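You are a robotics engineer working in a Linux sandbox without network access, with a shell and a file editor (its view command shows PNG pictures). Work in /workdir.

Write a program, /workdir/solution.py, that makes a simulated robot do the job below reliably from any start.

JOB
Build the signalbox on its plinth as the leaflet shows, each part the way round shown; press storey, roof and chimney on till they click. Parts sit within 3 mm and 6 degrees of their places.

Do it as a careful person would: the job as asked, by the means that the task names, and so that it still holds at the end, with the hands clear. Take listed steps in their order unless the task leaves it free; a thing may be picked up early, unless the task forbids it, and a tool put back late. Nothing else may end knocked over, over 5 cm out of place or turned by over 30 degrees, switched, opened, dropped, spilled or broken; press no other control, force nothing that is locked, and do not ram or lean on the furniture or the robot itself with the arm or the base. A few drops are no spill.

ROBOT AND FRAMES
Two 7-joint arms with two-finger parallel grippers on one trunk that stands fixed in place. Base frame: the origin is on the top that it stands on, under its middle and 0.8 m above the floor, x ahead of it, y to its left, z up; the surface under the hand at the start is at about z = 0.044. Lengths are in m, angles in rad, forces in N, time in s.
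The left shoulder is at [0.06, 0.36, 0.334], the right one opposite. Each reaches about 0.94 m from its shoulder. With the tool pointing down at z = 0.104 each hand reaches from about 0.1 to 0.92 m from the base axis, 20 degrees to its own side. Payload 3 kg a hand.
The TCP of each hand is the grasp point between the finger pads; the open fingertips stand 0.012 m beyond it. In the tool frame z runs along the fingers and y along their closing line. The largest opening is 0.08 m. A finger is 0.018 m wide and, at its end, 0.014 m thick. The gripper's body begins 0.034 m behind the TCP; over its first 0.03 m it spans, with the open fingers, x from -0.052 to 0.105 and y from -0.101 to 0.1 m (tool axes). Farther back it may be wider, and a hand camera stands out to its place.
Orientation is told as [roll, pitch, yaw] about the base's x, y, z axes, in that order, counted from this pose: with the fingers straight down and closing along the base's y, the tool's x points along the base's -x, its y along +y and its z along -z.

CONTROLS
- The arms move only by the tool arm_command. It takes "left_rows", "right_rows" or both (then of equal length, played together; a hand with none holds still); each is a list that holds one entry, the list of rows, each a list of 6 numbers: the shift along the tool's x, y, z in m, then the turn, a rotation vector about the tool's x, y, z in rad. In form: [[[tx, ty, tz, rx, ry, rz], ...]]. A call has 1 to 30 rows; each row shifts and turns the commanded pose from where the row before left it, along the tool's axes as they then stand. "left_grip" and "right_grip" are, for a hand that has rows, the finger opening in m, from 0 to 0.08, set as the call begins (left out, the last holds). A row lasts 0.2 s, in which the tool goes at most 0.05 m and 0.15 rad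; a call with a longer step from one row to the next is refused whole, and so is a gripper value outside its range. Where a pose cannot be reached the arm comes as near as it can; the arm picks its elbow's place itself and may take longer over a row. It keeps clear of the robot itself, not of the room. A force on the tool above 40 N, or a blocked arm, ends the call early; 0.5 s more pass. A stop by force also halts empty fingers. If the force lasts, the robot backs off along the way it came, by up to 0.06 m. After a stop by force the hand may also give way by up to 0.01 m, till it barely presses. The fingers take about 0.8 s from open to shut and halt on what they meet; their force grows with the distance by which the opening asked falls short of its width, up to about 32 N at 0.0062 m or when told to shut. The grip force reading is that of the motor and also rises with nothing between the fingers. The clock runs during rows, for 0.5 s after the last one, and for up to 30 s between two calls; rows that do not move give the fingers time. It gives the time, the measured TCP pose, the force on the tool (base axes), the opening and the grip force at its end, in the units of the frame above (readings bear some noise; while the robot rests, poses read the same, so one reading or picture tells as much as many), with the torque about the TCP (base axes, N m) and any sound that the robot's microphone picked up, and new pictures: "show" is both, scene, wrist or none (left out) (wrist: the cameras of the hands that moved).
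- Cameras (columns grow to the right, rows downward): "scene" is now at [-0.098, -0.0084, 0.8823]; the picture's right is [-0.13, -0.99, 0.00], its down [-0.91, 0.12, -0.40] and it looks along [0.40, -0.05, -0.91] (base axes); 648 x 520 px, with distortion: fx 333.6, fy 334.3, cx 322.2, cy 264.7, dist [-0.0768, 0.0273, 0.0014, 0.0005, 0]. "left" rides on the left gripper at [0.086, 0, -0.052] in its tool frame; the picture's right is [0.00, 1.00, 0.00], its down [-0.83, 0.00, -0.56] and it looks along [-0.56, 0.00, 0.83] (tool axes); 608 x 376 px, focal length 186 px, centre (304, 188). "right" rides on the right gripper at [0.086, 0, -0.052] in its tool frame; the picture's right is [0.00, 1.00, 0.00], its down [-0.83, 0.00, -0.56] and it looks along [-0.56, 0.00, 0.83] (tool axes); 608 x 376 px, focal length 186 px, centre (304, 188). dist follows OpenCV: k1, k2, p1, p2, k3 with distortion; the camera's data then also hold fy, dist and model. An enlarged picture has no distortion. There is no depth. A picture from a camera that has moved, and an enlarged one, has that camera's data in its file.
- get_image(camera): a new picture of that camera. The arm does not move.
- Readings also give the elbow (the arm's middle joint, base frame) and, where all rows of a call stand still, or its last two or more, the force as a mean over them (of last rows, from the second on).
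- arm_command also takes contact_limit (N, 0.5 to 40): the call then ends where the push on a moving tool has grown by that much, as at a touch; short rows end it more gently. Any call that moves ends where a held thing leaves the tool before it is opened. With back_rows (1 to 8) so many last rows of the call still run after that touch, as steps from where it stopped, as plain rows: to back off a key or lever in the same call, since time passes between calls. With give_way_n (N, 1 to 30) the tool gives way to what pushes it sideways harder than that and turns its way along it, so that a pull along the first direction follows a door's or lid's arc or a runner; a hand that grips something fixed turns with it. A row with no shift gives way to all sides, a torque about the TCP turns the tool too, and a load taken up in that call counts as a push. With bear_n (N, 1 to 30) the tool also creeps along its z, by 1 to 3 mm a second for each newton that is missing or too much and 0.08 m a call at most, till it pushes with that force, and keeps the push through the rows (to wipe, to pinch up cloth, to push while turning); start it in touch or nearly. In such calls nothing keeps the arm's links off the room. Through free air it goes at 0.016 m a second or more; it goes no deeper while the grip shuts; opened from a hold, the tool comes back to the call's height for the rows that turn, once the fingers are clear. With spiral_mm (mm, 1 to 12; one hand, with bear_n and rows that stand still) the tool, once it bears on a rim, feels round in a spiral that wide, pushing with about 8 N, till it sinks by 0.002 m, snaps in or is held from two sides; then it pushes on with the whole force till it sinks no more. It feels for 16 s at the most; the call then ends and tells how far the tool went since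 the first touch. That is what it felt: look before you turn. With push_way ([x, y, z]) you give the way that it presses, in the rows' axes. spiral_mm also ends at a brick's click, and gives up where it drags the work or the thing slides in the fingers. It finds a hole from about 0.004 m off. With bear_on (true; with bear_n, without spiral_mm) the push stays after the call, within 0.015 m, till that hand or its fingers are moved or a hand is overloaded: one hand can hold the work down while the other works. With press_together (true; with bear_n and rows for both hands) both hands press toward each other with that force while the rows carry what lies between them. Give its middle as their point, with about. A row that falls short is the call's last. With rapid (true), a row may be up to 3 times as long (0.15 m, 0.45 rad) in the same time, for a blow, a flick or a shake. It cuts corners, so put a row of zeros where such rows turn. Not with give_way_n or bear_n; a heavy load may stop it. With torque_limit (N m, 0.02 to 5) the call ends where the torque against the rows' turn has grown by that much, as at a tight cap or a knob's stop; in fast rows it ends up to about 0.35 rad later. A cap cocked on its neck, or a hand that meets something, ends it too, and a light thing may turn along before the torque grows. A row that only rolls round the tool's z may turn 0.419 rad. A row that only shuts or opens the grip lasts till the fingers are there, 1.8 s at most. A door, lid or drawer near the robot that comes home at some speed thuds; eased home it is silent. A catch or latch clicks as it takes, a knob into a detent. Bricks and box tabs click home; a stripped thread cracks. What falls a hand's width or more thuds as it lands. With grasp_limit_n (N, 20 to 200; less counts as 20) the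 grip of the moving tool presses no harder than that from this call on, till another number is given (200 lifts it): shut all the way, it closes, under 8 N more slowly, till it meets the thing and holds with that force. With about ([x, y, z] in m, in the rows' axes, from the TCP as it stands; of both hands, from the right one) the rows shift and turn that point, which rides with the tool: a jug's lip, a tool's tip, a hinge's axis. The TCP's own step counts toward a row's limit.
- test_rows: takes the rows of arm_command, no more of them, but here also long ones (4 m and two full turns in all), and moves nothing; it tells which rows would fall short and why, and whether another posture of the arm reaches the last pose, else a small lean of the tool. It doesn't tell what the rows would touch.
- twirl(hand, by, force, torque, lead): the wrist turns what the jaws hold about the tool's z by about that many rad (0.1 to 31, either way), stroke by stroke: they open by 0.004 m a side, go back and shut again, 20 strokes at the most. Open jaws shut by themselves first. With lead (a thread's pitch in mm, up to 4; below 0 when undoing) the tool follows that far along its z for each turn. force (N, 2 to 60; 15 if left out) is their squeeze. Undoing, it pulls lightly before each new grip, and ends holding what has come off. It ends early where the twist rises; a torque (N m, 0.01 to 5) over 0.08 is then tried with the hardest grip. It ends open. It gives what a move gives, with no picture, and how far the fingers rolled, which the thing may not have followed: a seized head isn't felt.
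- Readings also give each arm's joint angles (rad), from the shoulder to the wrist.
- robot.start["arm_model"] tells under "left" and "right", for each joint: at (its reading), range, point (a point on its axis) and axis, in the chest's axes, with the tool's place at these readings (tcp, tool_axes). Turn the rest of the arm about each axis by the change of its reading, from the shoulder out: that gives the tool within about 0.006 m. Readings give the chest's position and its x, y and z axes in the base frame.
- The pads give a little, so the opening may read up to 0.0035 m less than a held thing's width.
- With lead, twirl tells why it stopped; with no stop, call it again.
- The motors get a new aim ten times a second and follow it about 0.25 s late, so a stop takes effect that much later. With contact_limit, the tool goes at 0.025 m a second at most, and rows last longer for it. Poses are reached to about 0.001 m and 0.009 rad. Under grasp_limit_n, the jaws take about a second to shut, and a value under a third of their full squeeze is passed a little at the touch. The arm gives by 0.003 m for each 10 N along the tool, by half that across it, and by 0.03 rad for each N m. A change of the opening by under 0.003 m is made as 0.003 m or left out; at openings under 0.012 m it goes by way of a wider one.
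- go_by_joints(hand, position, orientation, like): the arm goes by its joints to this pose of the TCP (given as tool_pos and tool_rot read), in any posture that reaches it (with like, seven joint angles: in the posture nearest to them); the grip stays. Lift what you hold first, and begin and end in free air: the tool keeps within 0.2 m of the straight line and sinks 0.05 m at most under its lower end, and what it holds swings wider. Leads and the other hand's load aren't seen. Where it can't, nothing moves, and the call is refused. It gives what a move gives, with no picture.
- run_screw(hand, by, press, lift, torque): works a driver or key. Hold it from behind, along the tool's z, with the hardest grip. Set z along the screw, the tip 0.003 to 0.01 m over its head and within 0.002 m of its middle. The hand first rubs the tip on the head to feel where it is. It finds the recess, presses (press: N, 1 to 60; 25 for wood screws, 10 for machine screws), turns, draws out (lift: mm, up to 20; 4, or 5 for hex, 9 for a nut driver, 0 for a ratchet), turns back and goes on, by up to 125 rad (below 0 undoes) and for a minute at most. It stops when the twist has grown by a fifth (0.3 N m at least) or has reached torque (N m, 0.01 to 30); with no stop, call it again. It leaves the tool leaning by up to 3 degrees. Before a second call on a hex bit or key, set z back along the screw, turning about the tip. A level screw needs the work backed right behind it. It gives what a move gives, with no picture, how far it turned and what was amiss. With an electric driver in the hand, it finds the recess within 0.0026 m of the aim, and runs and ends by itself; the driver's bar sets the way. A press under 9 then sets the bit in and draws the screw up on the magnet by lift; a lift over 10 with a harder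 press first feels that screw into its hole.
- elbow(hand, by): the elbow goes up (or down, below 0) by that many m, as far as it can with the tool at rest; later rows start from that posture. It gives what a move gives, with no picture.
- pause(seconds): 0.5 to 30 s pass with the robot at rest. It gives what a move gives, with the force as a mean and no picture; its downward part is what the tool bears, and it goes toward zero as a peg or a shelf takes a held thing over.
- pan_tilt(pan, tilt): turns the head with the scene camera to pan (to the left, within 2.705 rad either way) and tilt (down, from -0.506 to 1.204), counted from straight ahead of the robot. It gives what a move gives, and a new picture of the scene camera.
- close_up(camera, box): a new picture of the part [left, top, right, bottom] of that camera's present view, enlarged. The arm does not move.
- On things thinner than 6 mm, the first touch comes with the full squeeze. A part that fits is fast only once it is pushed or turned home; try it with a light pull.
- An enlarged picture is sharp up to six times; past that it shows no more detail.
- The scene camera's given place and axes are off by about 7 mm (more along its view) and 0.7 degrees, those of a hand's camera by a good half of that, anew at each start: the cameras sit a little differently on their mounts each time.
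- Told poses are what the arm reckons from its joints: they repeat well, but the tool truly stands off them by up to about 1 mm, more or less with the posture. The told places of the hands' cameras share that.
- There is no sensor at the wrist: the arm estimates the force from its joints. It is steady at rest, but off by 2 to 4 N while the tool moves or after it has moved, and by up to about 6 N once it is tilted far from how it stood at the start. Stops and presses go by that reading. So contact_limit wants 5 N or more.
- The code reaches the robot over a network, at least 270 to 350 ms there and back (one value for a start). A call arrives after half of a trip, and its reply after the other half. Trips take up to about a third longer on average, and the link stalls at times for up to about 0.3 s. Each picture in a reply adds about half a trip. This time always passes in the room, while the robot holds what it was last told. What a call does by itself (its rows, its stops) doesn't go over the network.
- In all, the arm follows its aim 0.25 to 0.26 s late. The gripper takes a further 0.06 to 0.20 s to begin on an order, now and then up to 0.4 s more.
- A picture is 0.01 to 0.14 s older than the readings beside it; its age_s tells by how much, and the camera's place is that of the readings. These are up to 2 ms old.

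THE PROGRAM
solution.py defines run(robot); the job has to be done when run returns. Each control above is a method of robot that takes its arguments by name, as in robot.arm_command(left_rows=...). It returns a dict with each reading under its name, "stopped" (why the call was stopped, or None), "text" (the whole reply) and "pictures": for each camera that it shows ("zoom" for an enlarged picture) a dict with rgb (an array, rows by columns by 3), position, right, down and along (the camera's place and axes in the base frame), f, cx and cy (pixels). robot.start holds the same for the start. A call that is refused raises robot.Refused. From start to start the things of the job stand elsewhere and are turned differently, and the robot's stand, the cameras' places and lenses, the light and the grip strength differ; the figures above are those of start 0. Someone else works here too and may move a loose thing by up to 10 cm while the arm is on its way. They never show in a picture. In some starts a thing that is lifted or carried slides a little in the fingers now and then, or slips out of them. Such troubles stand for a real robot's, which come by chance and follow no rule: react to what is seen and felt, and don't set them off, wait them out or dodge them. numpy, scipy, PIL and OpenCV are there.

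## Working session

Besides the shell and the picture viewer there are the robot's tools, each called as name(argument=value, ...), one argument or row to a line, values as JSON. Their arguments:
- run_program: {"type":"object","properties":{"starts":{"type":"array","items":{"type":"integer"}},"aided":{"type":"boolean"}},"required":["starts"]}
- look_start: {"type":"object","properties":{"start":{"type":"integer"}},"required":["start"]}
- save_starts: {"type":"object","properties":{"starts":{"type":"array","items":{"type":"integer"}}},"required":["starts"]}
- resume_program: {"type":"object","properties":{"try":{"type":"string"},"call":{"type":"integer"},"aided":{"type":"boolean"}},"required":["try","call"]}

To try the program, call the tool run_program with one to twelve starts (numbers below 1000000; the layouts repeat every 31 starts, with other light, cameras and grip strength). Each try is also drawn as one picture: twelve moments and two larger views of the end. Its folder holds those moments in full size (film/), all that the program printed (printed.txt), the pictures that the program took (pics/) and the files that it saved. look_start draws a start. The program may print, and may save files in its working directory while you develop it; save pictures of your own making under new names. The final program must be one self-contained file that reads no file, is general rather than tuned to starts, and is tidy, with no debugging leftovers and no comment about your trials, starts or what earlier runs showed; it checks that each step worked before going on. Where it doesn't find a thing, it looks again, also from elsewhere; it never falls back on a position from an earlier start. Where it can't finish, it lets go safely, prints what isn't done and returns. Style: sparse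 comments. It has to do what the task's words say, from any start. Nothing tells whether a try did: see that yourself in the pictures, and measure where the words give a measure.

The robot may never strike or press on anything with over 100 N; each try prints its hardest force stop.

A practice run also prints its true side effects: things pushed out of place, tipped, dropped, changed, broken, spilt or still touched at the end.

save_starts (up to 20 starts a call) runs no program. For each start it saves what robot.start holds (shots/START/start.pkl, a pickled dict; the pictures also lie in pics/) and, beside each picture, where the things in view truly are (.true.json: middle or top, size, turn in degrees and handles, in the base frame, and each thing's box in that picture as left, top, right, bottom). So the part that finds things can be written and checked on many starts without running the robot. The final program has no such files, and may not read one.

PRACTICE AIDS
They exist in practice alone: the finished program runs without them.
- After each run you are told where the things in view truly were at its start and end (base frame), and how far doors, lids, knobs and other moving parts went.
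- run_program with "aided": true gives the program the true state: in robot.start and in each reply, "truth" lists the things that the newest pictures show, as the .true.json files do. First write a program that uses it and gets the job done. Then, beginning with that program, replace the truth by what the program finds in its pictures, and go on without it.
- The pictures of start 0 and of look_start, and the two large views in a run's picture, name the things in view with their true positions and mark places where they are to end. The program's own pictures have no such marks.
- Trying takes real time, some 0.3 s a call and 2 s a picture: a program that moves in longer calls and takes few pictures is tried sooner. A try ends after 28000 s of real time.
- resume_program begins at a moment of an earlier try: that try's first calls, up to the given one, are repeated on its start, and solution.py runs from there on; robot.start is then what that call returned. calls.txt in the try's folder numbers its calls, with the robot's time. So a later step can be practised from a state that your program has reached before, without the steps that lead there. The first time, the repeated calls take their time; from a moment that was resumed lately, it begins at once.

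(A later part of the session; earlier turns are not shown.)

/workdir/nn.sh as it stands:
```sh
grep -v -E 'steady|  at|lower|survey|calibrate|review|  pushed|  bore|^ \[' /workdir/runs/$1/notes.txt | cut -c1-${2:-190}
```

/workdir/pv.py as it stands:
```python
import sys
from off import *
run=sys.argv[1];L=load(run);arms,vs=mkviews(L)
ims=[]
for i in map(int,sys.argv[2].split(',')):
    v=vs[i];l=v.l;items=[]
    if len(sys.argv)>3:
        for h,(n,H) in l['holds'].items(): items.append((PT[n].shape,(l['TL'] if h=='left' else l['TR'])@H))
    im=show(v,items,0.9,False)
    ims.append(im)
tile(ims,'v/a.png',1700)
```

```bash
cd /workdir && cat src/i_build.py
```

```text
# ---------------------------------------------------------------- building

SNUG = np.array([2.5 * MM, 1.8 * MM, 3 * DEG])
TIME_ALLOWED = 4000


class Builder(Planner):
    def pick(self, part, choice):
        arm, part.pose = choice.arm, choice.pose
        part.misses.append((arm, part.pose @ choice.grasp))
        self.park(arm.other)
        arm.grip(choice.opening)
        self.go(arm, choice.posture)
        view = self.snap(arm, part.outline(), 0.015).behind(self.things(part))
        found = fit(part.shape, part.pose, [view], (3, 2, 1.5, 1, 0.6, 0.5), (part.pose, within(1, 0.5)))
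        self.note('before grasp', found.share, found.seen, offset(part.pose, found.pose) / np.repeat([MM, DEG], 3))
        if found.share < 0.5 and found.seen > 20:
            part.misses.pop()
            raise Trouble('the %s is no longer where it was' % part.name)
        part.pose = found.pose
        self.close_on(part, choice)
        part.misses.pop()
        return arm

    def close_on(self, part, choice):
        """From the posture before the part, go in and shut the fingers on it."""
        arm, _, _, approach, opening, grasp, width, _ = choice
        start, goal = arm.aim, part.pose @ approach
        arm.move(self.entry(part, goal), goal, step=0.0045, contact_limit=9)
        if not arm.is_at(goal, 0.003):
            arm.move(start)
            raise Trouble('the fingers met something on the way to the %s' % part.name)
        arm.grip(0)
        self.note('gripped', arm.width / MM, width / MM, arm.force)
        if not max(width - 0.0045, 0.0006) < arm.width < max(width + 0.0015, opening - PICK_PLAY + 0.0015):
            arm.grip(opening)
            arm.move(start)
            raise Trouble('the fingers did not close on the %s' % part.name)
        arm.hold = squared(inv(arm.tool) @ goal @ inv(grasp), grasp)
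        arm.holds, arm.held_width, arm.span, arm.is_sure = part, arm.width, width, True
        arm.other.holds, part.setbacks = None, []

    def lift(self, arm):
        part = arm.holds
        if separation(part.boxes()[None], self.scene(part))[0] < 0.004:
            height = self.overhead(part, part.pose)
            arm.move(raised(arm.aim, 0.012), step=0.004) or arm.move(raised(arm.aim, height - 0.012), step=0.012)

    def steady(self, view, base, part):
        """The view, shifted so that the base stands in it just where it is taken to be."""
        found = fit(base.shape, base.pose, [view.behind(self.things(base))], (2.5, 1.5, 1, 0.6, 0.5), (base.pose, within(1.2, 0.2)))
        self.note('steady', view.arm.name, found.share, found.seen, offset(base.pose, found.pose) / np.repeat([MM, DEG], 3))
        view.drift = base.pose @ inv(found.pose) if found.share > 0.45 else np.eye(4)
        return view.behind(self.things(part))

    def post(self, arm, part, T):
        """Bring the other hand's camera to where it shows the part best when that is at T."""
        blockers = np.vstack([self.things(part), carried(T @ inv(part.pose), arm.bulk()[:len(PALM) + 6]) if arm.holds else NOTHING])
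        if self.move_to_see(arm.other, part.at(T), (0.3, 0.38), (40, 52, 62, 72), blockers, [arm.eye()] + self.posts):
            self.posts.append(arm.other.eye())

    def watch(self, arm, part):
        """Pictures of the part and its base from the working hand and from the other, if that is posted."""
        base = self.named[part.base]
        points = np.vstack([part.outline(), base.outline()])
        return [self.steady(self.snap(hand, points), base, part) for hand in [arm] + [arm.other] * bool(self.posts)]

    def gauge(self, arm, views):
        """Measure how the part sits in the hand; gives the pose at which the pictures show it."""
        part, tool = arm.holds, views[0].drift @ arm.tool
        spread = np.kron(np.eye(2), tool[:3, :3])
        firmness = spread @ within((3, 0.5, 3), (0.25, 4, 0.25)) @ spread.T
        fits = []

        def consider(T, bonus=0.0):
            found = fit(part.shape, T, views, (2.5, 1.5, 1, 0.6, 0.5), (T, firmness))
            fits.append((agreement(part.shape, found, views) + bonus, found))
            return max(fits, key=lambda pair: pair[0])[1]

        consider(tool @ arm.hold, 0.15 / len(views) ** 1.5)
        for slips in (SLIPS, WIDE_SLIPS):
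            guesses = tool @ slips @ arm.hold
            for T in guesses[np.argsort(-likeness(part.shape, guesses, views, 0.002, 200))[:3]]:
                found = consider(T)
            if found.share > 0.65:
                break
        if part.dropped and part.turns == 1 and len(views) > 1:
            lead = max(merit for merit, _ in fits) - agreement(part.shape, found, views)
            for T in part.lookalikes(found.pose):
                found = consider(T, lead - 0.03)
        self.note('gauge', found.share, found.seen, offset(arm.hold, inv(tool) @ found.pose) / np.repeat([MM, DEG], 3), np.array([f[0] for f in fits]))
        if found.share < 0.55:
            if len(views) > 1 and found.seen > 100:
                arm.is_sure = False
                raise Shifted('the %s hangs askew in the fingers' % part.name)
            return tool @ arm.hold
        arm.hold = inv(tool) @ found.pose
        part.pose = arm.tool @ arm.hold
        return found.pose

    def own_view(self, arm):
        return self.snap(arm, arm.holds.outline(), 0.02).behind(self.things(arm.holds))

    def deliver(self, arm):
        """Take the part that the arm holds one step on: to its seat, to the other hand or onto the board."""
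        part = arm.holds
        self.lift(arm)
        target = self.destination(arm, part, inv(arm.hold), arm.span)
        if part.stages is None and (part.setbacks or not target.kind):
            self.detour_value(part, [])
            target = self.destination(arm, part, inv(arm.hold), arm.span)
        self.note('deliver', target.kind, target.worth, target.kind and inv(self.plinth.pose) @ target.pose)
        if not target.kind or len(part.setbacks) > 3:
            return self.put_down(arm)
        part.setbacks.append((target.kind, target.pose))
        self.park(arm.other)
        self.go(arm, target.posture)
        self.posts = []
        if target.kind == 'meeting':
            return self.hand_over(arm, target.taker)
        if target.kind == 'seat' and not part.aside:
            self.seat(arm, target.pose)
            self.release(arm, target.pose)
            self.finish(arm, part)
        else:
            self.stage(arm, target.pose)
            self.release(arm, target.pose)
            part.patience *= 0.7

    def tool_for(self, arm, T):
        """The tool pose that puts the held part at T."""
        goal = T @ inv(arm.hold)
        if gap(goal, arm.tool)[1] > 0.25 or hand_room(goal[None], opened(np.array([arm.span]), SEAT_PLAY), self.scene(arm.holds))[0] < -0.001:
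            raise Shifted('the %s has slid in the fingers' % arm.holds.name)
        return goal

    def stage(self, arm, T):
        self.gauge(arm, [self.own_view(arm)])
        goal = self.tool_for(arm, T)
        arm.move(raised(goal, 0.004), step=0.005, contact_limit=9) or arm.move(raised(goal, -0.001), step=0.001, contact_limit=5)

    def hand_over(self, arm, taker):
        part = arm.holds
        taker.arm.grip(taker.opening)
        self.go(taker.arm, taker.posture)
        self.gauge(arm, [self.own_view(arm), self.snap(taker.arm, part.outline(), 0.02).behind(self.things(part))])
        if gap(part.pose, taker.pose)[1] > 0.6 or not side_by_side(inv(arm.hold), arm.span, taker.grasp[None], np.array([taker.width]))[0]:
            raise Shifted('the %s has slid in the fingers' % part.name)
        self.close_on(part, taker)
        arm.grip(opened(arm.span, PICK_PLAY))
        arm.move(arm.aim @ shift(z=-0.03), step=0.008) or arm.move(arm.aim @ shift(z=0.03 - STANDOFF))

    def put_down(self, arm):
        """Lower what the hand holds onto a free place on the board till it touches, and let go."""
        part = arm.holds
        self.lift(arm)
        hang = -apply(DOWN @ arm.hold, part.shape.corners)[:, 2].min() if arm.is_sure else part.shape.radius
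        above, below = max(hang, 0.012) + (0.04 if arm.is_sure else 0.03 + 0.6 * hang), max(hang, 0.016)
        goals = np.array([shift(*self.free_spot(part)) @ rot_z(yaw) @ DOWN for yaw in np.arange(12) * np.pi / 6])
        q, ease = arm.reach(raised(goals, above), self.scene(part), True)
        room = hand_room(raised(goals, below), np.full(len(goals), 0.08), self.things(part))
        best = np.argmax(np.clip(ease, 0, 0.6) * (0.001 + np.maximum(room, 0)) * arm.nearness(q))
        self.park(arm.other)
        self.go(arm, q[best])
        if not arm.move(raised(goals[best], below + 0.01), step=0.004, contact_limit=6):
            arm.move(raised(goals[best], below - 0.003), step=0.002, contact_limit=5)
        self.release(arm, arm.tool @ arm.hold)
        part.dropped = self.shaken = True

    def release(self, arm, T):
        part, arm.holds = arm.holds, None
        part.pose, part.aside = arm.tool @ arm.hold, False
        arm.grip(opened(arm.span, SEAT_PLAY) if arm.is_sure else opened(arm.span, 0.03))
        back = self.entry(part, arm.aim) if arm.is_sure else raised(arm.aim, 0.06)
        part.pose = T
        arm.move(back, step=0.008)

    def drag(self, part, choice):
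        arm, posture, touch, side, travel = choice
        part.visited += [part.middle(), part.middle() + travel]
        self.park(arm.other)
        arm.grip(0)
        self.go(arm, posture)
        if not arm.move(shift(*0.005 * side) @ touch, step=0.005, contact_limit=8):
            if side is UP:
                arm.move(raised(touch, -0.005), step=0.0015, contact_limit=5)
                arm.move(arm.aim, arm.aim, shift(*travel) @ arm.aim, step=0.0035, bear_n=6, push_way=(-arm.aim[2, :3]).tolist())
                arm.aim = arm.tool.copy()
            else:
                arm.move(touch, shift(*travel) @ touch, step=0.004, contact_limit=10)
            part.pose, part.dropped = shift(*(arm.tool - touch)[:2, 3]) @ part.pose, True
        arm.move(shift(*0.005 * side) @ arm.aim, shift(*0.005 * side) @ arm.aim @ shift(z=-0.04), step=0.006)

    def seat(self, arm, T):
        part = arm.holds
        rim = part.depth - (T[2, 3] - (self.plinth.pose @ part.set_down)[2, 3])
        ready = raised(T, rim + 0.007)
        for attempt in range(3):
            self.post(arm, part, ready)
            for look in range(3):
                before = arm.hold
                views = self.watch(arm, part)
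                hold = inv(arm.tool) @ self.gauge(arm, views)
                if gap(before, arm.hold)[1] > 5 * DEG:
                    self.post(arm, part, part.pose)
                    arm.hold = before
                    hold = inv(arm.tool) @ self.gauge(arm, views + self.watch(arm, part)[1:])
                self.tool_for(arm, T)
                if look and gap(before, arm.hold)[0] < 0.0015 and gap(before, arm.hold)[1] < 1.2 * DEG:
                    break
                self.note('lower', arm.move(ready @ inv(hold), step=0.005, contact_limit=10))
            if self.insert(arm, T @ inv(hold), rim):
                return
            arm.move(raised(arm.tool, max(ready[2, 3] - (arm.tool @ hold)[2, 3], 0.005)), step=0.004)
        raise Trouble('the %s does not go into its place' % part.name)

    def insert(self, arm, goal, rim):
        """Lower the hand to the goal, feeling for the way in where the part lands on the rim."""
        def height():
            self.note('  at', offset(goal, arm.tool) / np.repeat([MM, DEG], 3), arm.force)
            return arm.tool[2, 3] - goal[2, 3]

        part, clicks = arm.holds, self.clicks
        if arm.move(raised(goal, rim + 0.002), step=0.003, contact_limit=12):
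            return False
        stopped = arm.move(raised(goal, max(rim - 0.005, -0.001)), step=0.001, contact_limit=7)
        if part.clicks:
            arm.bear(24, -UP, 8)
            if self.clicks == clicks and height() > 0.0012:
                arm.move(raised(goal, rim + 0.002), step=0.002)
                arm.bear(26, -UP, spiral_mm=3)
            part.clicked = self.clicks > clicks
            return height() < 0.0012 or part.clicked
        if stopped and height() > rim - 0.0015:
            arm.bear(10, -UP, spiral_mm=3)
            if height() > rim - 0.002:
                return False
            goal = shift(*(arm.tool - goal)[:2, 3]) @ goal
        if height() > 0.006:
            arm.move(raised(goal, 0.003), step=0.003, contact_limit=10)
        arm.bear(7, -UP)
        return height() < max(0.0018, rim - 0.015)

    def push(self, part, T, ways, travel, force):
        """Push with the fingertips on the part till it stands at T; it begins that far short of it."""
        value = self.fitness(part, ways, T, 0, 0.0005, 0.006) / [[[1 + 0.1 * np.abs(arm.q - PARKED).sum() ** -0.5]] for arm in self.arms]
        for side, turn, k in zip(*np.unravel_index(np.argsort(-value, axis=None)[:8], value.shape)):
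            arm, goal = self.arms[side], part.copies(T)[turn] @ ways.tool[k]
            short = shift(*(0.004 * unit(travel) + travel))
            postures = value[side, turn, k] > 0 and self.way_in(arm, part, short @ part.copies(T)[turn], ways.tool[k], ways.width[k], 0)
            if postures:
                break
        else:
            raise Trouble('no hand can push on the %s' % part.name)
        self.park(arm.other)
        self.posts = []
        arm.grip(ways.width[k])
        self.go(arm, postures[0])
        start = arm.aim
        arm.move(short @ goal, step=0.005, contact_limit=9) or arm.move(goal, step=0.0015, contact_limit=8)
        self.note('  pushed', offset(goal, arm.tool) / np.repeat([MM, DEG], 3), arm.force)
        arm.bear(force, -travel, 8)
        self.note('  bore', offset(goal, arm.tool) / np.repeat([MM, DEG], 3), arm.force)
        arm.move(arm.aim @ shift(z=-0.012), start, step=0.008)
        return arm

    def press(self, part, height):
        ways = pushes([shift(*part.top) @ rot_z(yaw) @ DOWN for yaw in ([0] if part.name == 'storey' else np.arange(4) * np.pi / 4)],
                      0.046 if part.name == 'storey' else 0)
        clicks = self.clicks
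        arm = self.push(part, self.seat_of(part), ways, height * UP, 30 if part.clicks else 8)
        part.clicked |= self.clicks > clicks
        return arm

    def slide_in(self, stairs):
        ways = pushes([shift(0.005, -0.0283 + 0.00519 * k, 0.0136 + 0.0072 * k) @ rot_z(yaw * DEG) @ rot_x((54 + lean) * DEG)
                       @ shift(z=0.009 * np.sin(lean * DEG)) @ DOWN @ rot_z(roll * DEG)
                       for k in (1, 2) for yaw in (-8, 0) for lean in (6, 12) for roll in (75, 90, 105)])
        arm = self.push(stairs, raised(self.seat_of(stairs), 0.003), ways, -STAIRS_SLIDE * self.plinth.pose[:3, 1], 6)
        stairs.pose = self.seat_of(stairs)
        return arm

    def seat_near(self, part):
        return min(part.copies(self.seat_of(part)), key=lambda twin: gap(twin, part.pose)[1])

    def misfit(self, part):
        """How far the part is from its seat: sideways, upward and in its turn."""
        centre = shift(*part.shape.centre)
        error = offset(self.seat_near(part) @ centre, part.pose @ centre)
        return np.array([np.linalg.norm(error[:2]), error[2], np.linalg.norm(error[3:] * (1, 1, part.turns <= 4))])

    def inspect(self, arm, part):
        """Measure where the part stands in or over its seat."""
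        seat = self.seat_near(part)
        if not self.posts:
            self.post(arm, part, seat)
        views = self.watch(arm, part)
        way, reach = (-self.plinth.pose[:3, 1], STAIRS_SLIDE) if part.name == 'stairs' else (UP, part.depth)
        short = standing_at(np.outer(np.arange(0.002, reach + MM, 0.002), way)) @ seat
        guesses = [seat, part.pose, *short[np.argsort(-likeness(part.shape, short, views, 0.0015, 300))[:4]]]
        fits = [fit(part.shape, T, views, prior=(T, within(0.7, 1))) for T in guesses]
        merits = [agreement(part.shape, found, views) for found in fits]
        found = fits[np.argmax(merits) if max(merits) > merits[0] + 0.02 else 0]
        part.pose = found.pose
        self.note('misfit', found.share, found.seen, self.misfit(part) / (MM, MM, DEG), np.array(merits))
        if found.share < 0.5 and not part.clicked:
            raise Trouble('the %s is not seen in its place' % part.name)

    def finish(self, arm, part):
        """Bring a part that has been let go at its seat right home."""
        if part.name == 'stairs' and self.misfit(part)[0] > SNUG[0]:
            arm = self.slide_in(part)
        for attempt in range(3):
            self.inspect(arm, part)
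            error = self.misfit(part)
            if part.clicked or (error < SNUG).all() and (attempt == 2 or not part.clicks):
                part.pose, part.fitted = self.seat_of(part), True
                return
            if attempt < 2 and error[0] < SNUG[0]:
                arm = self.press(part, max(error[1], 0) + 0.002)
            elif attempt < 2 and part.name == 'stairs' and abs(apply(inv(self.seat_of(part)), part.pose[:3, 3])[0]) < 0.003:
                arm = self.slide_in(part)
            else:
                break
        raise Trouble('the %s does not sit right' % part.name)

    def holder(self):
        return next((arm for arm in self.arms if arm.holds), None)

    def advance(self, part):
        """One attempt to bring the part, or else what a hand still holds, a step on."""
        arm = self.holder()
        if arm and not arm.is_sure:
            return self.put_down(arm)
        if arm:
            self.gauge(arm, [self.own_view(arm)])
            return self.deliver(arm)
        self.locate(part)
        if part.tries > 1 and (self.misfit(part) < SNUG).all():
            self.posts = []
            return self.finish(self.nearest_arm(part), part)
        self.review(part)
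        if part.name == 'storey':
            self.check_door(part)
        choice = self.choose_grasp(part)
        if choice is None or choice.value < DOUBTFUL:
            obstacle = None if part.aside else self.obstacle(part)
            if obstacle:
                obstacle.aside, obstacle.tries = True, obstacle.tries + 1
                return self.advance(obstacle)
            drag = (choice is None or part.tries % 3) and self.choose_drag(part, 0.002 if choice else 0)
            if drag:
                return self.drag(part, drag)
            choice = choice and self.choose_grasp(part)
        if choice is None:
            raise Trouble('the %s lies where no hand can take it' % part.name)
        return self.deliver(self.pick(part, choice))

    def next_part(self):
        """The first part that isn't in place. After a fall, what fell is sought, and what stands loosely on the floor is checked again."""
        storey = self.named['storey']
        if self.shaken and not self.holder():
            self.shaken = False
            for part in self.parts:
                if part.pose is None:
                    with contextlib.suppress(Trouble):
                        self.locate(part)
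            if storey.pose is None or self.misfit(storey)[0] > 0.05:
                self.named['heater'].fitted = self.named['lever frame'].fitted = False
        return next((part for part in self.parts if not part.fitted), None)

    def build(self):
        for _ in range(2):
            with contextlib.suppress(Trouble):
                self.survey()
                break
        else:
            self.survey()
        for part in iter(self.next_part, None):
            part.tries, part.aside = part.tries + 1, False
            if part.tries > 25 or self.clock > TIME_ALLOWED:
                raise Trouble('the %s would not go into its place' % part.name)
            try:
                self.advance(part)
            except Shifted as trouble:
                self.note('TROUBLE', trouble)
                del part.setbacks[-1:]
            except Trouble as trouble:
                self.note('TROUBLE', trouble)

    def withdraw(self):
        """Put down whatever is still held, and take both hands away from the work."""
        for _ in range(3):
            with contextlib.suppress(Trouble):
                if self.holder():
                    self.put_down(self.holder())
            for arm in self.arms:
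                with contextlib.suppress(Trouble):
                    if not arm.holds:
                        self.park(arm)


def run(robot):
    builder = Builder(robot)
    try:
        builder.build()
    except Trouble as trouble:
        print('Stopped, since %s.' % trouble)
    finally:
        builder.withdraw()
    missing = [part.name for part in builder.parts if not part.fitted]
    print('Not in place: %s.' % ', '.join(missing) if missing else 'The signalbox is built.')
```

```bash
cd /workdir && sh nn.sh 030_start247 200 | grep -n -i -E "storey|door|p10[0-9]" | head -40; python3 pv.py 030_start247 100,101,102,103
```

```text
31:[150 323s p51] ===== door wall
32:[156 339s p53] examine door wall 0.89 [0.99 1.  ] [0.37 0.42]
33:[156 339s p53] found door wall [361.3 260.3  14.4] [  0.    0.2 -89.8] [0.96 0.96]
80:[360 739s p98] ===== storey
81:[369 759s p100] examine storey 0.74 [0.86 0.86] [0.3  0.31]
82:[369 759s p100] found storey [314.  126.3  14. ] [  -0.     0.1 -102.9] [0.94 0.94]
83:[378 775s p105] grasp right 0.63 way 0 merit 0.7 onward 0.95 seat [-25.6   0.   51.9] [  0. -15.   0.]
84:[384 790s p106] before grasp 0.79 1395 [-0.06 -0.27 -0.06 -0.16  0.15  0.05]
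85:[386 795s p106] gripped 57.6 58.0 [ 1.6 -0.3  3.7]
86:[388 798s p106] deliver seat 0.62 [ 0. -0. 64.] [0. 0. 0.]
87:[408 830s p108] gauge 0.77 2504 [ 0.3  -0.38 -0.14  0.02  0.03 -0.16] [0.71 0.66 0.66 0.66]
```

View /workdir/v/a.png

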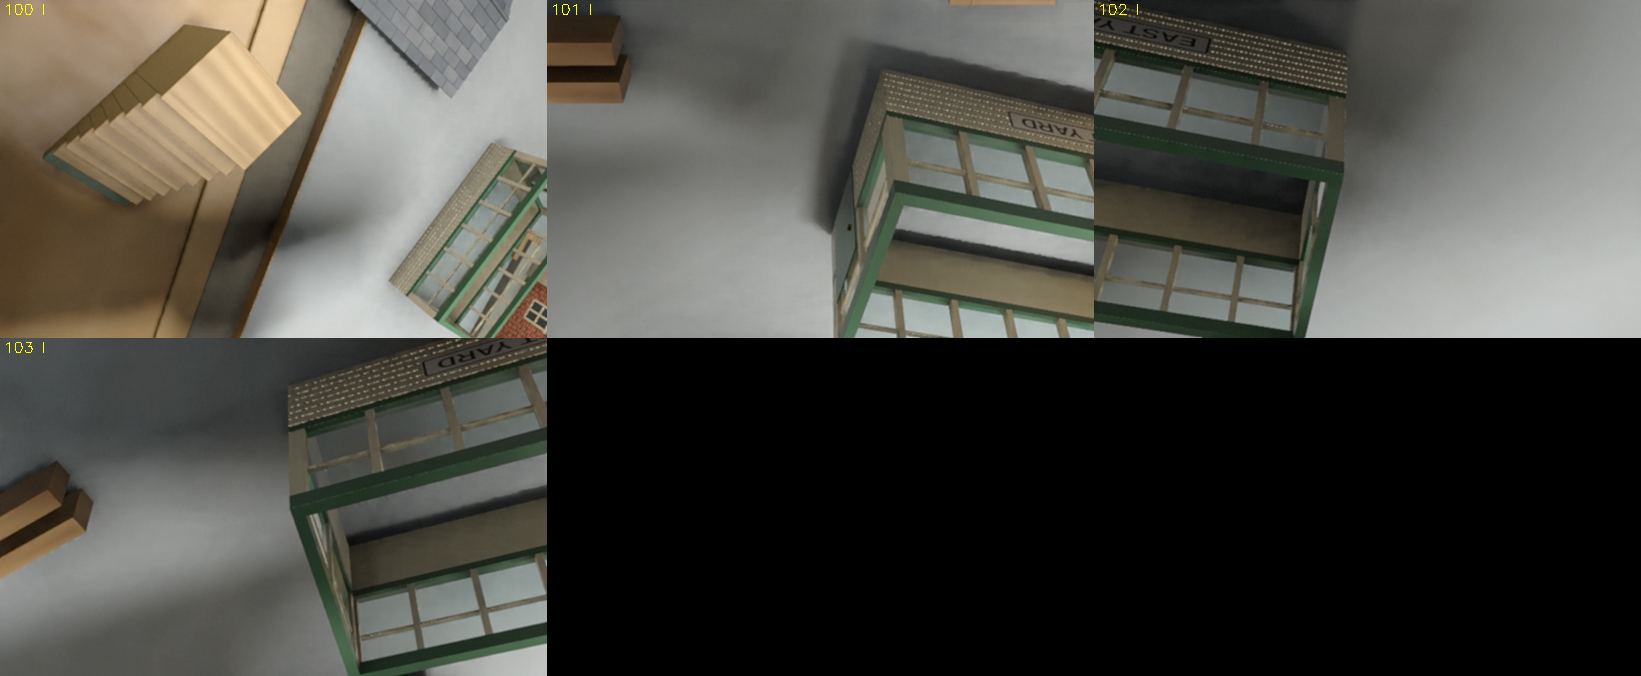

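```bash
cd /workdir && cat src/c_vision.py
```

```text
# ---------------------------------------------------------------- pictures

CAMERA = shift(0.0864, 0, -0.052) @ rot_y(-34.23 * DEG) @ rot_z(np.pi / 2)
FOCAL, FRAME = 186.2, np.array([608, 376])


def blur(image, sigma):
    return cv2.GaussianBlur(image, (0, 0), sigma)


def ramp(value, middle, span):
    return np.clip((value - middle) / span, -1, 1)


def box_depths(eye, rays, boxes):
    """How far along each ray the nearest box begins."""
    nearest = np.full(len(rays), np.inf, np.float32)
    for c, R, h in zip(*split(np.asarray(boxes))):
        start, rate = ((eye - c) @ R).astype(np.float32), (R.T @ rays.T).astype(np.float32) + np.float32(1e-9)
        middle, spread = -start[:, None] / rate, h[:, None].astype(np.float32) / np.abs(rate)
        enter, leave = (middle - spread).max(0), (middle + spread).min(0)
        nearest = np.where((enter < leave) & (enter > 0.012), np.minimum(nearest, enter), nearest)
    return nearest


class View:
    """A picture of a hand's camera. Its screen holds the depth of known things that may hide a part."""

    def __init__(self, picture, arm, hands):
        self.arm, self.hands, self.rgb = arm, hands, picture['rgb']
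        self.told = np.eye(4)
        self.told[:3, :3] = Rotation.from_matrix(np.c_[picture['right'], picture['down'], picture['along']]).as_matrix()
        self.told[:3, 3] = picture['position']
        self.f, self.middle = picture['f'], np.array([picture['cx'], picture['cy']]) - 0.5
        self.size = np.array(self.rgb.shape[1::-1])
        self.drift = np.eye(4)
        self.screen = np.full(self.size[::-1] // 4 + 1, np.inf, np.float32)
        self.levels = {}

    @property
    def camera(self):
        return self.drift @ self.told @ self.arm.mount_error

    def behind(self, boxes):
        view = copy.copy(self)
        v, u = np.indices(self.screen.shape).reshape(2, -1) * 4 + 1.5
        rays = np.c_[(np.c_[u, v] - self.middle) / self.f, np.ones(len(u))] @ self.camera[:3, :3].T
        depth = box_depths(self.camera[:3, 3], rays, np.vstack([self.hands, boxes]))
        view.screen = cv2.erode(np.minimum(depth, 9).reshape(self.screen.shape), np.ones((3, 3))) + 2 * MM
        return view

    def project(self, points):
        p = apply(inv(self.camera), points)
        return p[..., :2] / np.maximum(p[..., 2:], 1e-3) * self.f + self.middle, p[..., 2]

    def shows(self, points):
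        uv, depth = self.project(points)
        u, v = np.clip(uv, 0, self.size - 1).astype(int).T // 4
        return (uv > 3).all(1) & (uv < self.size - 4).all(1) & (depth > 0.02) & (depth < self.screen[v, u])

    def tone(self, level=0):
        """Colour values in which steps of brightness and of hue count alike."""
        if ('tone', level) not in self.levels:
            root = np.sqrt(self.shrunk(level) / 255 + 0.01)
            grey = root.mean(2, keepdims=True)
            self.levels['tone', level] = blur(grey + 2 * (root - grey), 0.8)
        return self.levels['tone', level]

    def shrunk(self, level):
        return cv2.resize(self.rgb.astype(np.float32), None, fx=0.5 ** level, fy=0.5 ** level, interpolation=cv2.INTER_AREA)

    def evidence(self, level):
        """Eight maps of edges by direction, then one map for each colour, all from -127 to 127."""
        if level not in self.levels:
            maps = self._edge_maps(level) + self._colour_maps(level)
            self.levels[level] = (127 * np.array(maps)).astype(np.int8)
        return self.levels[level]

    def _gradients(self, level):
        gx, gy = (cv2.Sobel(self.tone(level), cv2.CV_32F, k, 1 - k) / 8 for k in (1, 0))
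        return (gx * gx).mean(2), (gx * gy).mean(2), (gy * gy).mean(2)

    def _edge_maps(self, level):
        xx, xy, yy = self._gradients(level)
        across, strength = 0.5 * np.arctan2(2 * xy, xx - yy), np.sqrt(np.hypot(2 * xy, xx - yy))
        dx, dy = ((1e4 * strength * f(across)).astype(np.int16) for f in (np.cos, np.sin))
        weight = (cv2.Canny(dx, dy, 30, 30, L2gradient=True) > 0) * np.clip((strength - 0.003) / 0.012, 0, 1)
        maps = []
        for k in range(8):
            aligned = np.maximum(-np.cos(2 * across - k * np.pi / 4) - 0.55, 0) / 0.45
            near = np.minimum(3.8 * blur((weight * aligned).astype(np.float32), 1.5), 1)
            maps.append(near - blur(near, 6))
        return maps

    def _colour_maps(self, level):
        r, g, b = np.log(blur(self.shrunk(level), 0.7) / self.arm.white + 8).transpose(2, 0, 1)
        red, warm, light = r - g, g - b, (r + g + b) / 3
        off_wood = np.abs(red - 0.45 * warm)
        grain = blur(np.abs(light - blur(light, 2.5)), 2)
        dark = 0.5 * (blur(light, 12) + np.log(np.median(self.rgb) + 8)) - light
        return [ramp(0.25 * warm - red, 0.13, 0.09), ramp(red - 0.45 * warm, 0.13, 0.12),
                np.minimum(ramp(dark, 0.4, 0.3), ramp(-off_wood, -0.22, 0.1)),
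                np.minimum(ramp(-np.hypot(red, warm + 0.05), -0.17, 0.07), ramp(grain, 0.017, 0.012)),
                0.5 * np.minimum(ramp(-np.abs(warm - 0.24), -0.19, 0.06), ramp(-off_wood, -0.13, 0.07)),
                0.5 * np.minimum(ramp(warm, 0.22, 0.12), ramp(-off_wood, -0.18, 0.08)),
                cv2.resize(self.busy(), light.shape[::-1], interpolation=cv2.INTER_AREA)]

    def busy(self):
        """Where edges of more than one direction lie close together, from -1 to 1."""
        if 'busy' not in self.levels:
            xx, xy, yy = (blur(product, 4) for product in self._gradients(0))
            weaker = np.sqrt(np.maximum(xx + yy - np.hypot(2 * xy, xx - yy), 1e-9) / 2)
            self.levels['busy'] = ramp(weaker - np.percentile(weaker, 30), 0.005, 0.004)
        return self.levels['busy']


def white_of(views):
    """The colour of the commonest near-grey surface."""
    pixels = np.vstack([view.shrunk(2).reshape(-1, 3) for view in views])
    pixels = np.log(pixels[(pixels.min(1) > 50) & (pixels.max(1) < 245)])
    tint = pixels - pixels.mean(1, keepdims=True)
    tint = tint[np.abs(tint).max(1) < 0.2]
    coolness = tint[:, 2] - tint[:, 0]
    return np.exp(np.median(tint[coolness > np.percentile(coolness, 60)], axis=0)).astype(np.float32)


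# ---------------------------------------------------------------- matching shapes to pictures

def likeness(shape, poses, views, tolerance, count):
    """How well each pose of the shape agrees with the pictures' edges and colours, from about 0 to 1."""
    edges, spots = shape.points[:min(count, 400)], shape.spots[:count // 2]
    n = len(edges)
    samples = np.c_[np.vstack([edges, spots]), np.ones(n + len(spots))].T.astype(np.float32)
    runs = shape.runs[:n].T.astype(np.float32)
    total, seen = np.zeros((2, len(poses), 2))
    centres = poses[:, :3, :3] @ shape.centre + poses[:, :3, 3]
    for view in views:
        uv, depth = view.project(centres)
        slack = (shape.radius * view.f / np.maximum(depth, 0.05))[:, None]
        near = np.flatnonzero((depth > 0.03) & (uv > -slack / 2).all(1) & (uv < view.size + slack / 2).all(1))
        if not len(near):
            continue
        level = int(np.clip(np.round(np.log2(tolerance * view.f / np.median(depth[near]) / 2.2)), 0, 3))
        maps, scale = view.evidence(level), 0.5 ** level
        for batch in np.array_split(near, 1 + len(near) * count // 60000):
            M = (inv(view.camera) @ poses[batch])[:, :3].astype(np.float32)
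            outlook = ((-(M[:, None, :, 3] @ M[:, :, :3])[:, 0] - shape.centre) @ OUTLOOKS.T).argmax(1)
            x, y, z = (M.transpose(1, 0, 2).reshape(-1, 4) @ samples).reshape(3, len(batch), -1)
            dx, dy, dz = (M[:, :, :3].transpose(1, 0, 2).reshape(-1, 3) @ runs).reshape(3, len(batch), -1)
            x, y = x / z, y / z
            u, v = (np.clip(w * np.float32(view.f) + np.float32(m + 0.5), 0, s - 1)
                    for w, m, s in zip((x, y), view.middle, view.size))
            shown = np.hstack([shape.edge_shows[outlook, :n], shape.spot_shows[outlook, :len(spots)]])
            shown &= (u > 0) & (v > 0) & (u < view.size[0] - 1) & (v < view.size[1] - 1)
            shown &= z < view.screen[v.astype(np.int32) >> 2, u.astype(np.int32) >> 2]
            kind = np.empty(u.shape, np.int32)
            kind[:, :n] = (np.arctan2(dy - y[:, :n] * dz, dx - x[:, :n] * dz) * np.float32(8 / np.pi) + 8.5).astype(np.int32) & 7
            kind[:, n:] = 8 + shape.spot_colours[:len(spots)]
            value = maps[kind, (v * scale).astype(np.int32), (u * scale).astype(np.int32)] * shown
            total[batch] += np.c_[value[:, :n].sum(1), value[:, n:].sum(1)]
            seen[batch] += np.c_[shown[:, :n].sum(1), shown[:, n:].sum(1)]
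    return total / 127 / (seen + (0.4 * n, 0.4 * len(spots) + 0.1)) @ (1.0, 0.4)


def jostle(shape, poses, spread, copies, random):
    """Copies of the poses, shifted and turned about the shape's middle at random; the first stays as it is."""
    steps = random.normal(size=(len(poses), copies, 6)) * spread * random.uniform(0.3, 1.3, (len(poses), copies, 1))
    steps *= random.random(steps.shape) < 0.6
    steps[:, 0] = 0
    out = np.repeat(poses[:, None], copies, axis=1)
    centres = out[..., :3, :3] @ shape.centre + out[..., :3, 3]
    out[..., :3, :3] = Rotation.from_rotvec(steps[..., 3:].reshape(-1, 3)).as_matrix().reshape(-1, copies, 3, 3) @ out[..., :3, :3]
    out[..., :3, 3] = centres + steps[..., :3] - out[..., :3, :3] @ shape.centre
    return out


def distinct(shape, poses, scores, count, apart):
    """Which poses are the best, leaving out any that lies close to a better one."""
    order = np.argsort(-scores)[:60 * count]
    marks = poses[order, :3] @ np.c_[shape.centre + 0.6 * shape.radius * np.eye(3), np.ones(3)].T
    kept = []
    while len(order) and len(kept) < count:
        kept.append(order[0])
        far = np.linalg.norm(marks - marks[0], axis=1).max(1) > apart
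        order, marks = order[far], marks[far]
    return kept


def climb(shape, poses, views, tolerances, random, count=120, copies=40, unlikely=lambda poses: 0):
    """Improve each pose by random steps at ever finer tolerance; the best come first."""
    for tolerance in tolerances:
        spread = tolerance * np.repeat([0.8, 1.5 / shape.radius], 3)
        trials = jostle(shape, poses, spread, copies, random)
        flat = trials.reshape(-1, 4, 4)
        scores = (likeness(shape, flat, views, tolerance, count) - unlikely(flat)).reshape(len(poses), copies)
        poses, scores = trials[np.arange(len(poses)), scores.argmax(1)], scores.max(1)
    order = np.argsort(-scores)
    return poses[order], scores[order]


def edge_offsets(view, points, runs, span):
    """Edges of the picture across each model edge: their offsets in pixels, their weights, and the way across."""
    uv = view.project(points)[0]
    along = unit(view.project(points + 1e-4 * runs)[0] - uv)
    across = np.c_[-along[:, 1], along[:, 0]]
    steps = np.arange(-span - 2, span + 3.0)
    grid = (uv[:, None, None] + steps[:, None, None] * across[:, None, None]
            + np.linspace(-3, 3, 5)[:, None] * along[:, None, None]).reshape(len(uv), -1, 2).astype(np.float32)
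    profile = cv2.remap(view.tone(), grid[..., 0], grid[..., 1], cv2.INTER_LINEAR, borderMode=cv2.BORDER_REPLICATE)
    profile = profile.reshape(len(uv), len(steps), 5, 3).mean(2)
    slope = np.linalg.norm(profile[:, 2:] - profile[:, :-2], axis=2)
    a, b, c = slope[:, :-2], slope[:, 1:-1], slope[:, 2:]
    offsets = steps[2:-2] + np.clip(0.5 * (a - c) / np.minimum(a - 2 * b + c, -1e-9), -0.5, 0.5)
    weights = ((b >= a) & (b > c)) * np.clip((b - 0.012) / 0.04, 0, 1) * b / (slope.max(1, keepdims=True) + 1e-6)
    return offsets, weights, across


def within(millimetres, degrees):
    """The firmness (inverse covariance) of a pose that is known that well."""
    return np.diag(np.r_[np.ones(3) * millimetres * MM, np.ones(3) * degrees * DEG] ** -2.0)


Fit = collections.namedtuple('Fit', 'pose firmness share seen')


def fit(shape, T, views, spans=(1.5, 1.0, 0.6, 0.5), prior=None):
    """Pull the shape's edges onto the pictures' edges. The prior is a pose and its firmness."""
    home, hold = prior or (T, within(30, 30))
    firmness, share, seen = hold, 0.0, 0
    for span in spans:
        rows = []
        for view in views:
            eye = view.camera[:3, 3]
            points = apply(T, shape.points)
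            shown = view.shows(points) & shape.edges_seen(apply(inv(T), eye))
            if shown.sum() < 4:
                continue
            points = points[shown]
            local = apply(inv(view.camera), points)
            pixels = max(2.0, span * MM * view.f / np.median(local[:, 2]))
            offsets, weights, across = edge_offsets(view, points, shape.runs[shown] @ T[:3, :3].T, int(1.5 * pixels))
            pull = np.c_[across, -(across * local[:, :2]).sum(1) / local[:, 2]] * view.f / local[:, 2:] @ view.camera[:3, :3].T
            rows.append((np.c_[pull, np.cross(points - T[:3, 3], pull)], offsets, weights, pixels / 2.5))
        if not rows:
            break
        step, strayed = np.zeros(6), offset(home, T)
        for width in (1.5, 1.2, 1, 1):
            firmness, push, matched = hold.copy(), -hold @ strayed, []
            for J, offsets, weights, sigma in rows:
                belief = weights * np.exp(-0.5 * ((offsets - (J @ step)[:, None]) / (width * sigma)) ** 2)
                matched.append(belief.sum(1) / (belief.sum(1) + 0.25))
                aim = (belief * offsets).sum(1) / (belief.sum(1) + 1e-9)
                weighted = J.T * matched[-1] / (2 * sigma) ** 2
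                firmness, push = firmness + weighted @ J, push + weighted @ aim
            step = np.linalg.solve(firmness, push)
        T, matched = nudge(T, step), np.concatenate(matched)
        share, seen = (matched > 0.45).mean(), len(matched)
    return Fit(T, firmness, share, seen)


def agreement(shape, found, views):
    return likeness(shape, found.pose[None], views, 0.8 * MM, 400)[0] + 0.5 * found.share


def resting(shape, turn):
    """The shape turned so, with its middle over the origin and its lowest point on it."""
    middle = apply(turn, shape.centre)
    return shift(-middle[0], -middle[1], -apply(turn, shape.corners)[:, 2].min()) @ turn


def is_steady(shape, turn):
    """Whether the shape stands safely on a level top when it is turned so."""
    corners = apply(resting(shape, turn), shape.corners)
    foot = corners[corners[:, 2] < 0.0012, :2]
    return len(foot) > 2 and np.ptp(foot, axis=0).min() > 0.25 * corners[:, 2].max() and (foot.min(0) < 0.002).all() and (foot.max(0) > -0.002).all()


def sweep(part, rests, places, views, scene, random, count=6):
    """The likeliest poses of a part that rests at one of the places in the scene, with their scores."""
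    def unlikely(poses):
        clear = separation(carried(poses, part.body), scene, 0.015)
        return 15 * np.maximum(np.abs(clear) - 0.003, 0) if len(scene) else 0

    shape = part.shape
    middles = places[:, :3, 3] + (0, 0, 0.015)
    total, seen = np.zeros((2, len(places)))
    for view in views:
        uv, depth = view.project(middles)
        shown = view.shows(middles)
        if shown.any():
            sigma = 0.2 * shape.radius * view.f / np.median(depth[shown])
            u, v = (uv[shown] / 2).astype(int).T
            hue, busy = (blur(np.maximum(view.evidence(1)[8 + k], 0) / np.float32(127), sigma)[v, u] for k in (part.colour, BUSY))
            total[shown] += np.sqrt((hue + 0.02) * busy)
            seen[shown] += 1
    stances = np.array([rot_z(yaw) @ resting(shape, rest) for rest in rests
                        for yaw in np.arange(0, 2 * np.pi / (part.turns if rest[2, 2] == 1 else 1), 0.009 / shape.radius)])
    places = places[np.argsort(-total / (seen + 0.5))[:min(1000, 300000 // len(stances))]]
    poses = (places[:, None] @ stances).reshape(-1, 4, 4)
    coarse = min(0.005, 0.12 * shape.radius)
    poses = poses[np.argsort(-likeness(shape, poses, views, coarse, 40))[:4000]]
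    scores = likeness(shape, poses, views, coarse, 160) - unlikely(poses)
    for kept, tolerances, samples in ((50, [coarse] * 6, 100), (2 * count, [coarse] * 4 + [coarse / 2] * 6, 200)):
        poses = poses[distinct(shape, poses, scores, kept, 0.3 * shape.radius)]
        poses, scores = climb(shape, poses, views, tolerances, random, samples, 30, unlikely)
    best = distinct(shape, poses, scores, count, 0.3 * shape.radius)
    return poses[best], scores[best]


class Sighting:
    """A part's pose as each of several pictures shows it alone."""

    def __init__(self, part, T, views, tolerances, random):
        self.pose, self.home, self.hold, self.rows = T, T, within(100, 100), []
        wobble = inv(within(0.4, 0.08))
        if part.turns > 4:
            wobble[3:, 3:] += np.outer(T[:3, 2], T[:3, 2])
        shares, scores = [], []
        for view in views:
            found = fit(part.shape, climb(part.shape, np.array([T] * 3), [view], tolerances, random, 200, 30)[0][0], [view])
            seen = min(part.copies(found.pose), key=lambda copy: gap(copy, T)[1])
            self.rows.append((view.arm, view.told, inv(view.camera) @ seen, inv(inv(found.firmness) + wobble) * found.share ** 2))
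            shares.append(found.share)
            scores.append(likeness(part.shape, seen[None], [view], 0.8 * MM, 400)[0])
        self.shares, self.scores = np.array(shares), np.array(scores)
        self.trust = np.ones(len(views))

    def merit(self):
        return (self.scores + 0.5 * self.shares).mean()


def reconcile(sightings, arms):
    """Find how the cameras sit on their mounts, and the sighted poses, so that all pictures agree."""
    slots = np.eye(6 * (len(arms) + len(sightings))).reshape(len(arms) + len(sightings), 6, -1)
    for leeway in (3000, 300, 60, 20, 20, 20):
        rows = [(J, -offset(np.eye(4), arm.mount_error), within(5, 0.5)) for arm, J in zip(arms, slots)]
        for sighting, J in zip(sightings, slots[len(arms):]):
            rows.append((J, offset(sighting.pose, sighting.home), sighting.hold))
            for k, (arm, told, local, W) in enumerate(sighting.rows):
                camera = told @ arm.mount_error
                R, error = camera[:3, :3], offset(sighting.pose, camera @ local)
                mount = np.block([[R, R @ np.cross(local[:3, 3], np.eye(3))], [np.zeros((3, 3)), R]])
                sighting.trust[k] = 1 / (1 + error @ W @ error / leeway)
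                rows.append((J - mount @ slots[arms.index(arm)], error, sighting.trust[k] * W))
        steps = np.linalg.solve(sum(J.T @ W @ J for J, _, W in rows), sum(J.T @ W @ e for J, e, W in rows)).reshape(-1, 6)
        for arm, step in zip(arms, steps):
            arm.mount_error = arm.mount_error @ pose(step[:3], step[3:])
        for sighting, step in zip(sightings, steps[len(arms):]):
            sighting.pose = nudge(sighting.pose, step)
```

```bash
cd /workdir && cat off.py && cat devtail.py && cat body_main.py && cat pv.py && cat t12.py
```

```text
from dev import *
import time,types
exec(open('/workdir/src/d_motion.py').read());exec(open('/workdir/src/f_bench.py').read());exec(open('/workdir/src/g_grasp.py').read());exec(open('/workdir/src/h_plan.py').read());exec(open('/workdir/src/i_build.py').read())
class FakeArm:
    def __init__(s,**k): s.__dict__.update(k)
def mkviews(L,final=True):
    arms={n:FakeArm(name=n,mount_error=np.eye(4),white=np.ones(3,np.float32)) for n in('left','right')}
    vs=[]
    for i,l in enumerate(L):
        a=arms[l['cam']];a.mount_error=l['mount'];a.white=l['white']
        v=View(l['pic'],a,l['hands']);v.tag=l['tag'];v.id=i;v.l=l;vs.append(v)
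    return arms,vs
def show(v,items,scale=1.5,crop=True,gain=1.3):
    o=types.SimpleNamespace(rgb=v.rgb,T=v.camera,proj=lambda P:v.project(P)[0])
    im=draw(o,items,scale,crop,gain).copy()
    if im.size: cv2.putText(im,'%d %s'%(v.id,v.arm.name[0]),(3,14),0,0.5,(0,255,255))
    return im
rng=np.random.default_rng(0)
import glob
RUNS=[os.path.basename(r) for r in sorted(glob.glob('/workdir/runs/012_*'))]
B=Builder(types.SimpleNamespace(start=pickle.load(open('/workdir/shots/0/start.pkl','rb'))))
for a in B.arms: a.q=PARKED;a.tool=a.kin.forward(PARKED)[0]
PT=B.named
NAMES={'plinth': 'stone plinth', 'floor': 'plank floor', 'heater': 'black model heater', 'storey': 'glazed storey', 'roof': 'slate roof', 'chimney': 'brick chimney', 'stairs': 'green staircase'}
def desc(T): return '%s %s'%(np.round(T[:3,3]*1e3,1),np.round(Rotation.from_matrix(T[:3,:3]).as_euler('xyz',True),2))
def tr(L,n): return L[-1]['truth'].get(NAMES.get(n,n))
def prep(run):
    L=load(run);arms,vs=mkviews(L);cal=pickle.load(open('/workdir/cal.pkl','rb'))
    B.plinth.pose=L[-1]['poses']['plinth'][0]
    if run in cal:
        for n,a in arms.items(): a.mount_error=cal[run][0][n]
        B.plinth.pose=cal[run][1]
    for p in B.parts: p.pose=None
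    return L,vs
def err(p,T,t):
    d=np.linalg.norm(apply(T,p.shape.centre)-t['centre'])*1e3
    per=360/p.turns;y=(heading(T)/DEG-t['yaw']+per/2)%per-per/2
    return d,y,np.arccos(np.clip(T[2,2],-1,1))/DEG-t['tilt']
def truepose(p,L,views):
    t=tr(L,p.name);c=t['centre'];G=[]
    if t['tilt']>60:
        for r in TOPPLED[:4]:
            for y in np.arange(24)*np.pi/12: G.append(shift(*c)@rot_z(y)@r@shift(*-p.shape.centre))
    else:
        a=t['tilt']*DEG
        for y in np.arange(12)*np.pi/6: G.append(shift(*c)@pose(turn=(a*np.cos(y),a*np.sin(y),0))@rot_z(t['yaw']*DEG)@shift(*-p.shape.centre))
    G=np.array(G);P,s=climb(p.shape,G,views,[.003]*3,rng,150,20)
    P,s=climb(p.shape,P[:5],views,[.003]*3+[.0015]*5,rng,300)
    return fit(p.shape,P[0],views).pose
def layout(s):
    t=truth(s);w=t['long blind wall']['centre'];K=shift(w[0]-.0678,w[1]-.1797,.024)@rot_z(-np.pi/2);B.plinth.pose=K
    for p in B.parts:
        d=t.get(NAMES.get(p.name,p.name));p.fitted=False;p.stays=[];p.patience=0.6
        if d is None: p.pose=shift(.16,.12,0);continue
        y,a=d['yaw']*DEG,d['tilt']*DEG
        if p.name=='chimney': R=rot_z(y)@rot_y(-a)
        elif d['tilt']>60: R=rot_z(y)@(rot_x(a) if p.name=='lever frame' else rot_y(a))
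        else:
            k=apply(inv(K),d['centre']);R=(rot_y(-a) if k[1]+.222<k[0]+.251 else rot_x(-a))@rot_z(y)
        p.pose=shift(*d['centre'])@R@shift(*-p.shape.centre)
    B.racks=np.array([solid(np.multiply((-1,1),w.body[0,12]/MM),(side*2.5,side*8),(0,15),w.pose) for w in B.parts[:4] for side in (1,-1)])


import pickle, time, traceback, warnings
warnings.simplefilter('ignore')
NAMES = {'plinth': 'stone plinth', 'floor': 'plank floor', 'heater': 'black model heater', 'storey': 'glazed storey', 'roof': 'slate roof', 'chimney': 'brick chimney', 'stairs': 'green staircase'}
np.set_printoptions(suppress=True, linewidth=200)
def desc(T): return '%s %s' % (np.round(T[:3, 3] * 1e3, 1), np.round(Rotation.from_matrix(T[:3, :3]).as_euler('xyz', True), 1))
class Dev(BASE):
    def __init__(s, robot):
        s.log = []; s.moves = []; s.truth = {}; s.tag = ''; s.t = 0; s.n = 0; s.out = open('notes.txt', 'w', buffering=1); s.raw = open('raw.txt', 'w', buffering=1); s.brief = []
        super().__init__(robot); s.take(robot.start)
    def take(s, r):
        for t in r.get('truth') or []:
            if 'size' in t: s.truth[t['name']] = t
    def call(s, c, **a):
        if c == 'go_by_joints':
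            h = getattr(s, a['hand']); s.moves.append([a['hand'], h.q, np.array(a['like']), h.other.q, h.width, False])
        try: r = super().call(c, **a)
        except Declined as e:
            if c == 'go_by_joints': s.moves[-1][-1] = True
            else: s.note('REFUSED', c, str(e)[:150])
            raise
        except Trouble as e:
            s.n += 1; s.note('in', c, [desc(x.tool) for x in s.arms]); raise
        s.take(r); s.t = r.get('time_s', s.t); s.n += 1
        if c != 'close_up': print('##', s.n, c, {k: (len(v[0]) if 'rows' in k else v) for k, v in a.items() if k not in ('like', 'orientation')}, '\n', r['text'], file=s.raw)
        extra = [l for l in r['text'].split('\n') if l.strip() and not l.strip().startswith(('left_', 'right_', 'left joints', 'right joints', 'chest', 'head', 'time_s', 'stopped', 'truth', 'stops so far', 'hardest press'))] if c != 'close_up' else []
        if r['stopped'] or extra: s.note('stop', str(r['stopped']).split(';')[0][-60:], extra or '')
        if c == 'close_up': s.pic = r['pictures']['zoom']
        return r
    def snap(s, arm, points, *a, **k):
        v = super().snap(arm, points, *a, **k); v.id = len(s.log)
        s.log.append(dict(tag=s.tag, cam=arm.name, pic=s.pic, hands=v.hands, mount=arm.mount_error.copy(), white=arm.white, TL=s.left.tool, TR=s.right.tool, wl=s.left.width, wr=s.right.width,
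                          truth=dict(s.truth), t=s.t, n=s.n, racks=s.racks, holds={a.name: (a.holds.name, a.hold) for a in s.arms if a.holds}, poses={n: (p.pose, p.fitted) for n, p in s.named.items()}))
        return v
    def word(s, x):
        if isinstance(x, Part):
            t = s.truth.get(NAMES.get(x.name, x.name))
            return '%s %s' % (x.name, desc(x.pose)) + (' off truth %s' % np.round((x.middle() - t['centre']) * 1e3, 1) if t else '')
        return desc(x) if getattr(x, 'shape', 0) == (4, 4) else np.round(x, 2) if isinstance(x, (float, np.floating, np.ndarray)) else x
    def note(s, *w):
        print('[%d %.0fs p%d]' % (s.n, s.t, len(s.log)), *map(s.word, w), file=s.out)
        if w[0] == 'TROUBLE' and len(s.brief) < 3 and 'test' not in str(w[1]): s.brief.append(1); print('%.0fs' % s.t, w[1])
    def advance(s, part):
        if s.tag != part.name: s.tag = part.name; s.note('=====', part.name)
        return super().advance(part)
    def save(s): pickle.dump(s.log, open('log.pkl', 'wb')); pickle.dump(s.moves, open('moves.pkl', 'wb'))
def run(robot):
    import resource
    d = Dev(robot)
    try:
        d.build()
    except Trouble as e:
        print('GAVE UP', e)
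    except Exception:
        print(traceback.format_exc()[-500:])
    finally:
        try: d.withdraw()
        finally: print('%.0fs cpu %.0f mem %d fitted' % (d.t, time.process_time(), resource.getrusage(0).ru_maxrss / 1e3), sum(p.fitted for p in d.parts)); d.save()
import sys
from off import *
run=sys.argv[1];L=load(run);arms,vs=mkviews(L)
ims=[]
for i in map(int,sys.argv[2].split(',')):
    v=vs[i];l=v.l;items=[]
    if len(sys.argv)>3:
        for h,(n,H) in l['holds'].items(): items.append((PT[n].shape,(l['TL'] if h=='left' else l['TR'])@H))
    im=show(v,items,0.9,False)
    ims.append(im)
tile(ims,'v/a.png',1700)
from off import *
import re
def state(run,n):
    L=load(run);l=[x for x in L if x['n']<=n][-1]
    for k,(T,f) in l['poses'].items(): PT[k].pose,PT[k].fitted=T,f
    B.racks=l['racks']
    blk=[b for b in open(f'runs/{run}/raw.txt').read().split('## ')[1:] if int(b.split()[0])==n][0]
    for a in B.arms:
        a.q=np.array(eval(re.search(a.name+r'_joint angles: (\[.*?\])',blk).group(1)));a.tool=a.kin.forward(a.q)[0];a.width=float(re.search(a.name+r'_width: ([\d.]+)',blk).group(1))
    return l,blk
if __name__=='__main__':
    l,blk=state('023_start110',426);a=B.right;print(a.q,a.link_margins(a.q,B.scene()))
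    balls=a.kin.balls(a.q)[0];D=point_distance(balls,B.scene())-a.kin.ball_size[:,None]
    for i in range(4,len(balls)): print(i,np.round(balls[i],3),D[i].argmin(),round(D[i].min(),3))
    print({k:v for k,v in l['truth'].items() if 'leaf' in k or 'digg' in k or 'exc' in k})
    for run,n in (('023_start108',349),('023_start108',350),('023_start103',300),('023_start103',302),('023_start103',305),('023_start103',330)):
        try: l,blk=state(run,n)
        except IndexError: continue
        print(run,n,blk.split('\n')[0][:50],B.left.link_margins(B.left.q,B.scene()))
        bl,br=B.left.kin.balls(B.left.q)[0],B.right.kin.balls(B.right.q)[0];s=B.left.kin.ball_size
        D=np.linalg.norm(bl[:,None]-br,axis=2)-s[:,None]-s;print('   ',np.unravel_index(D.argmin(),D.shape),D.min())
```

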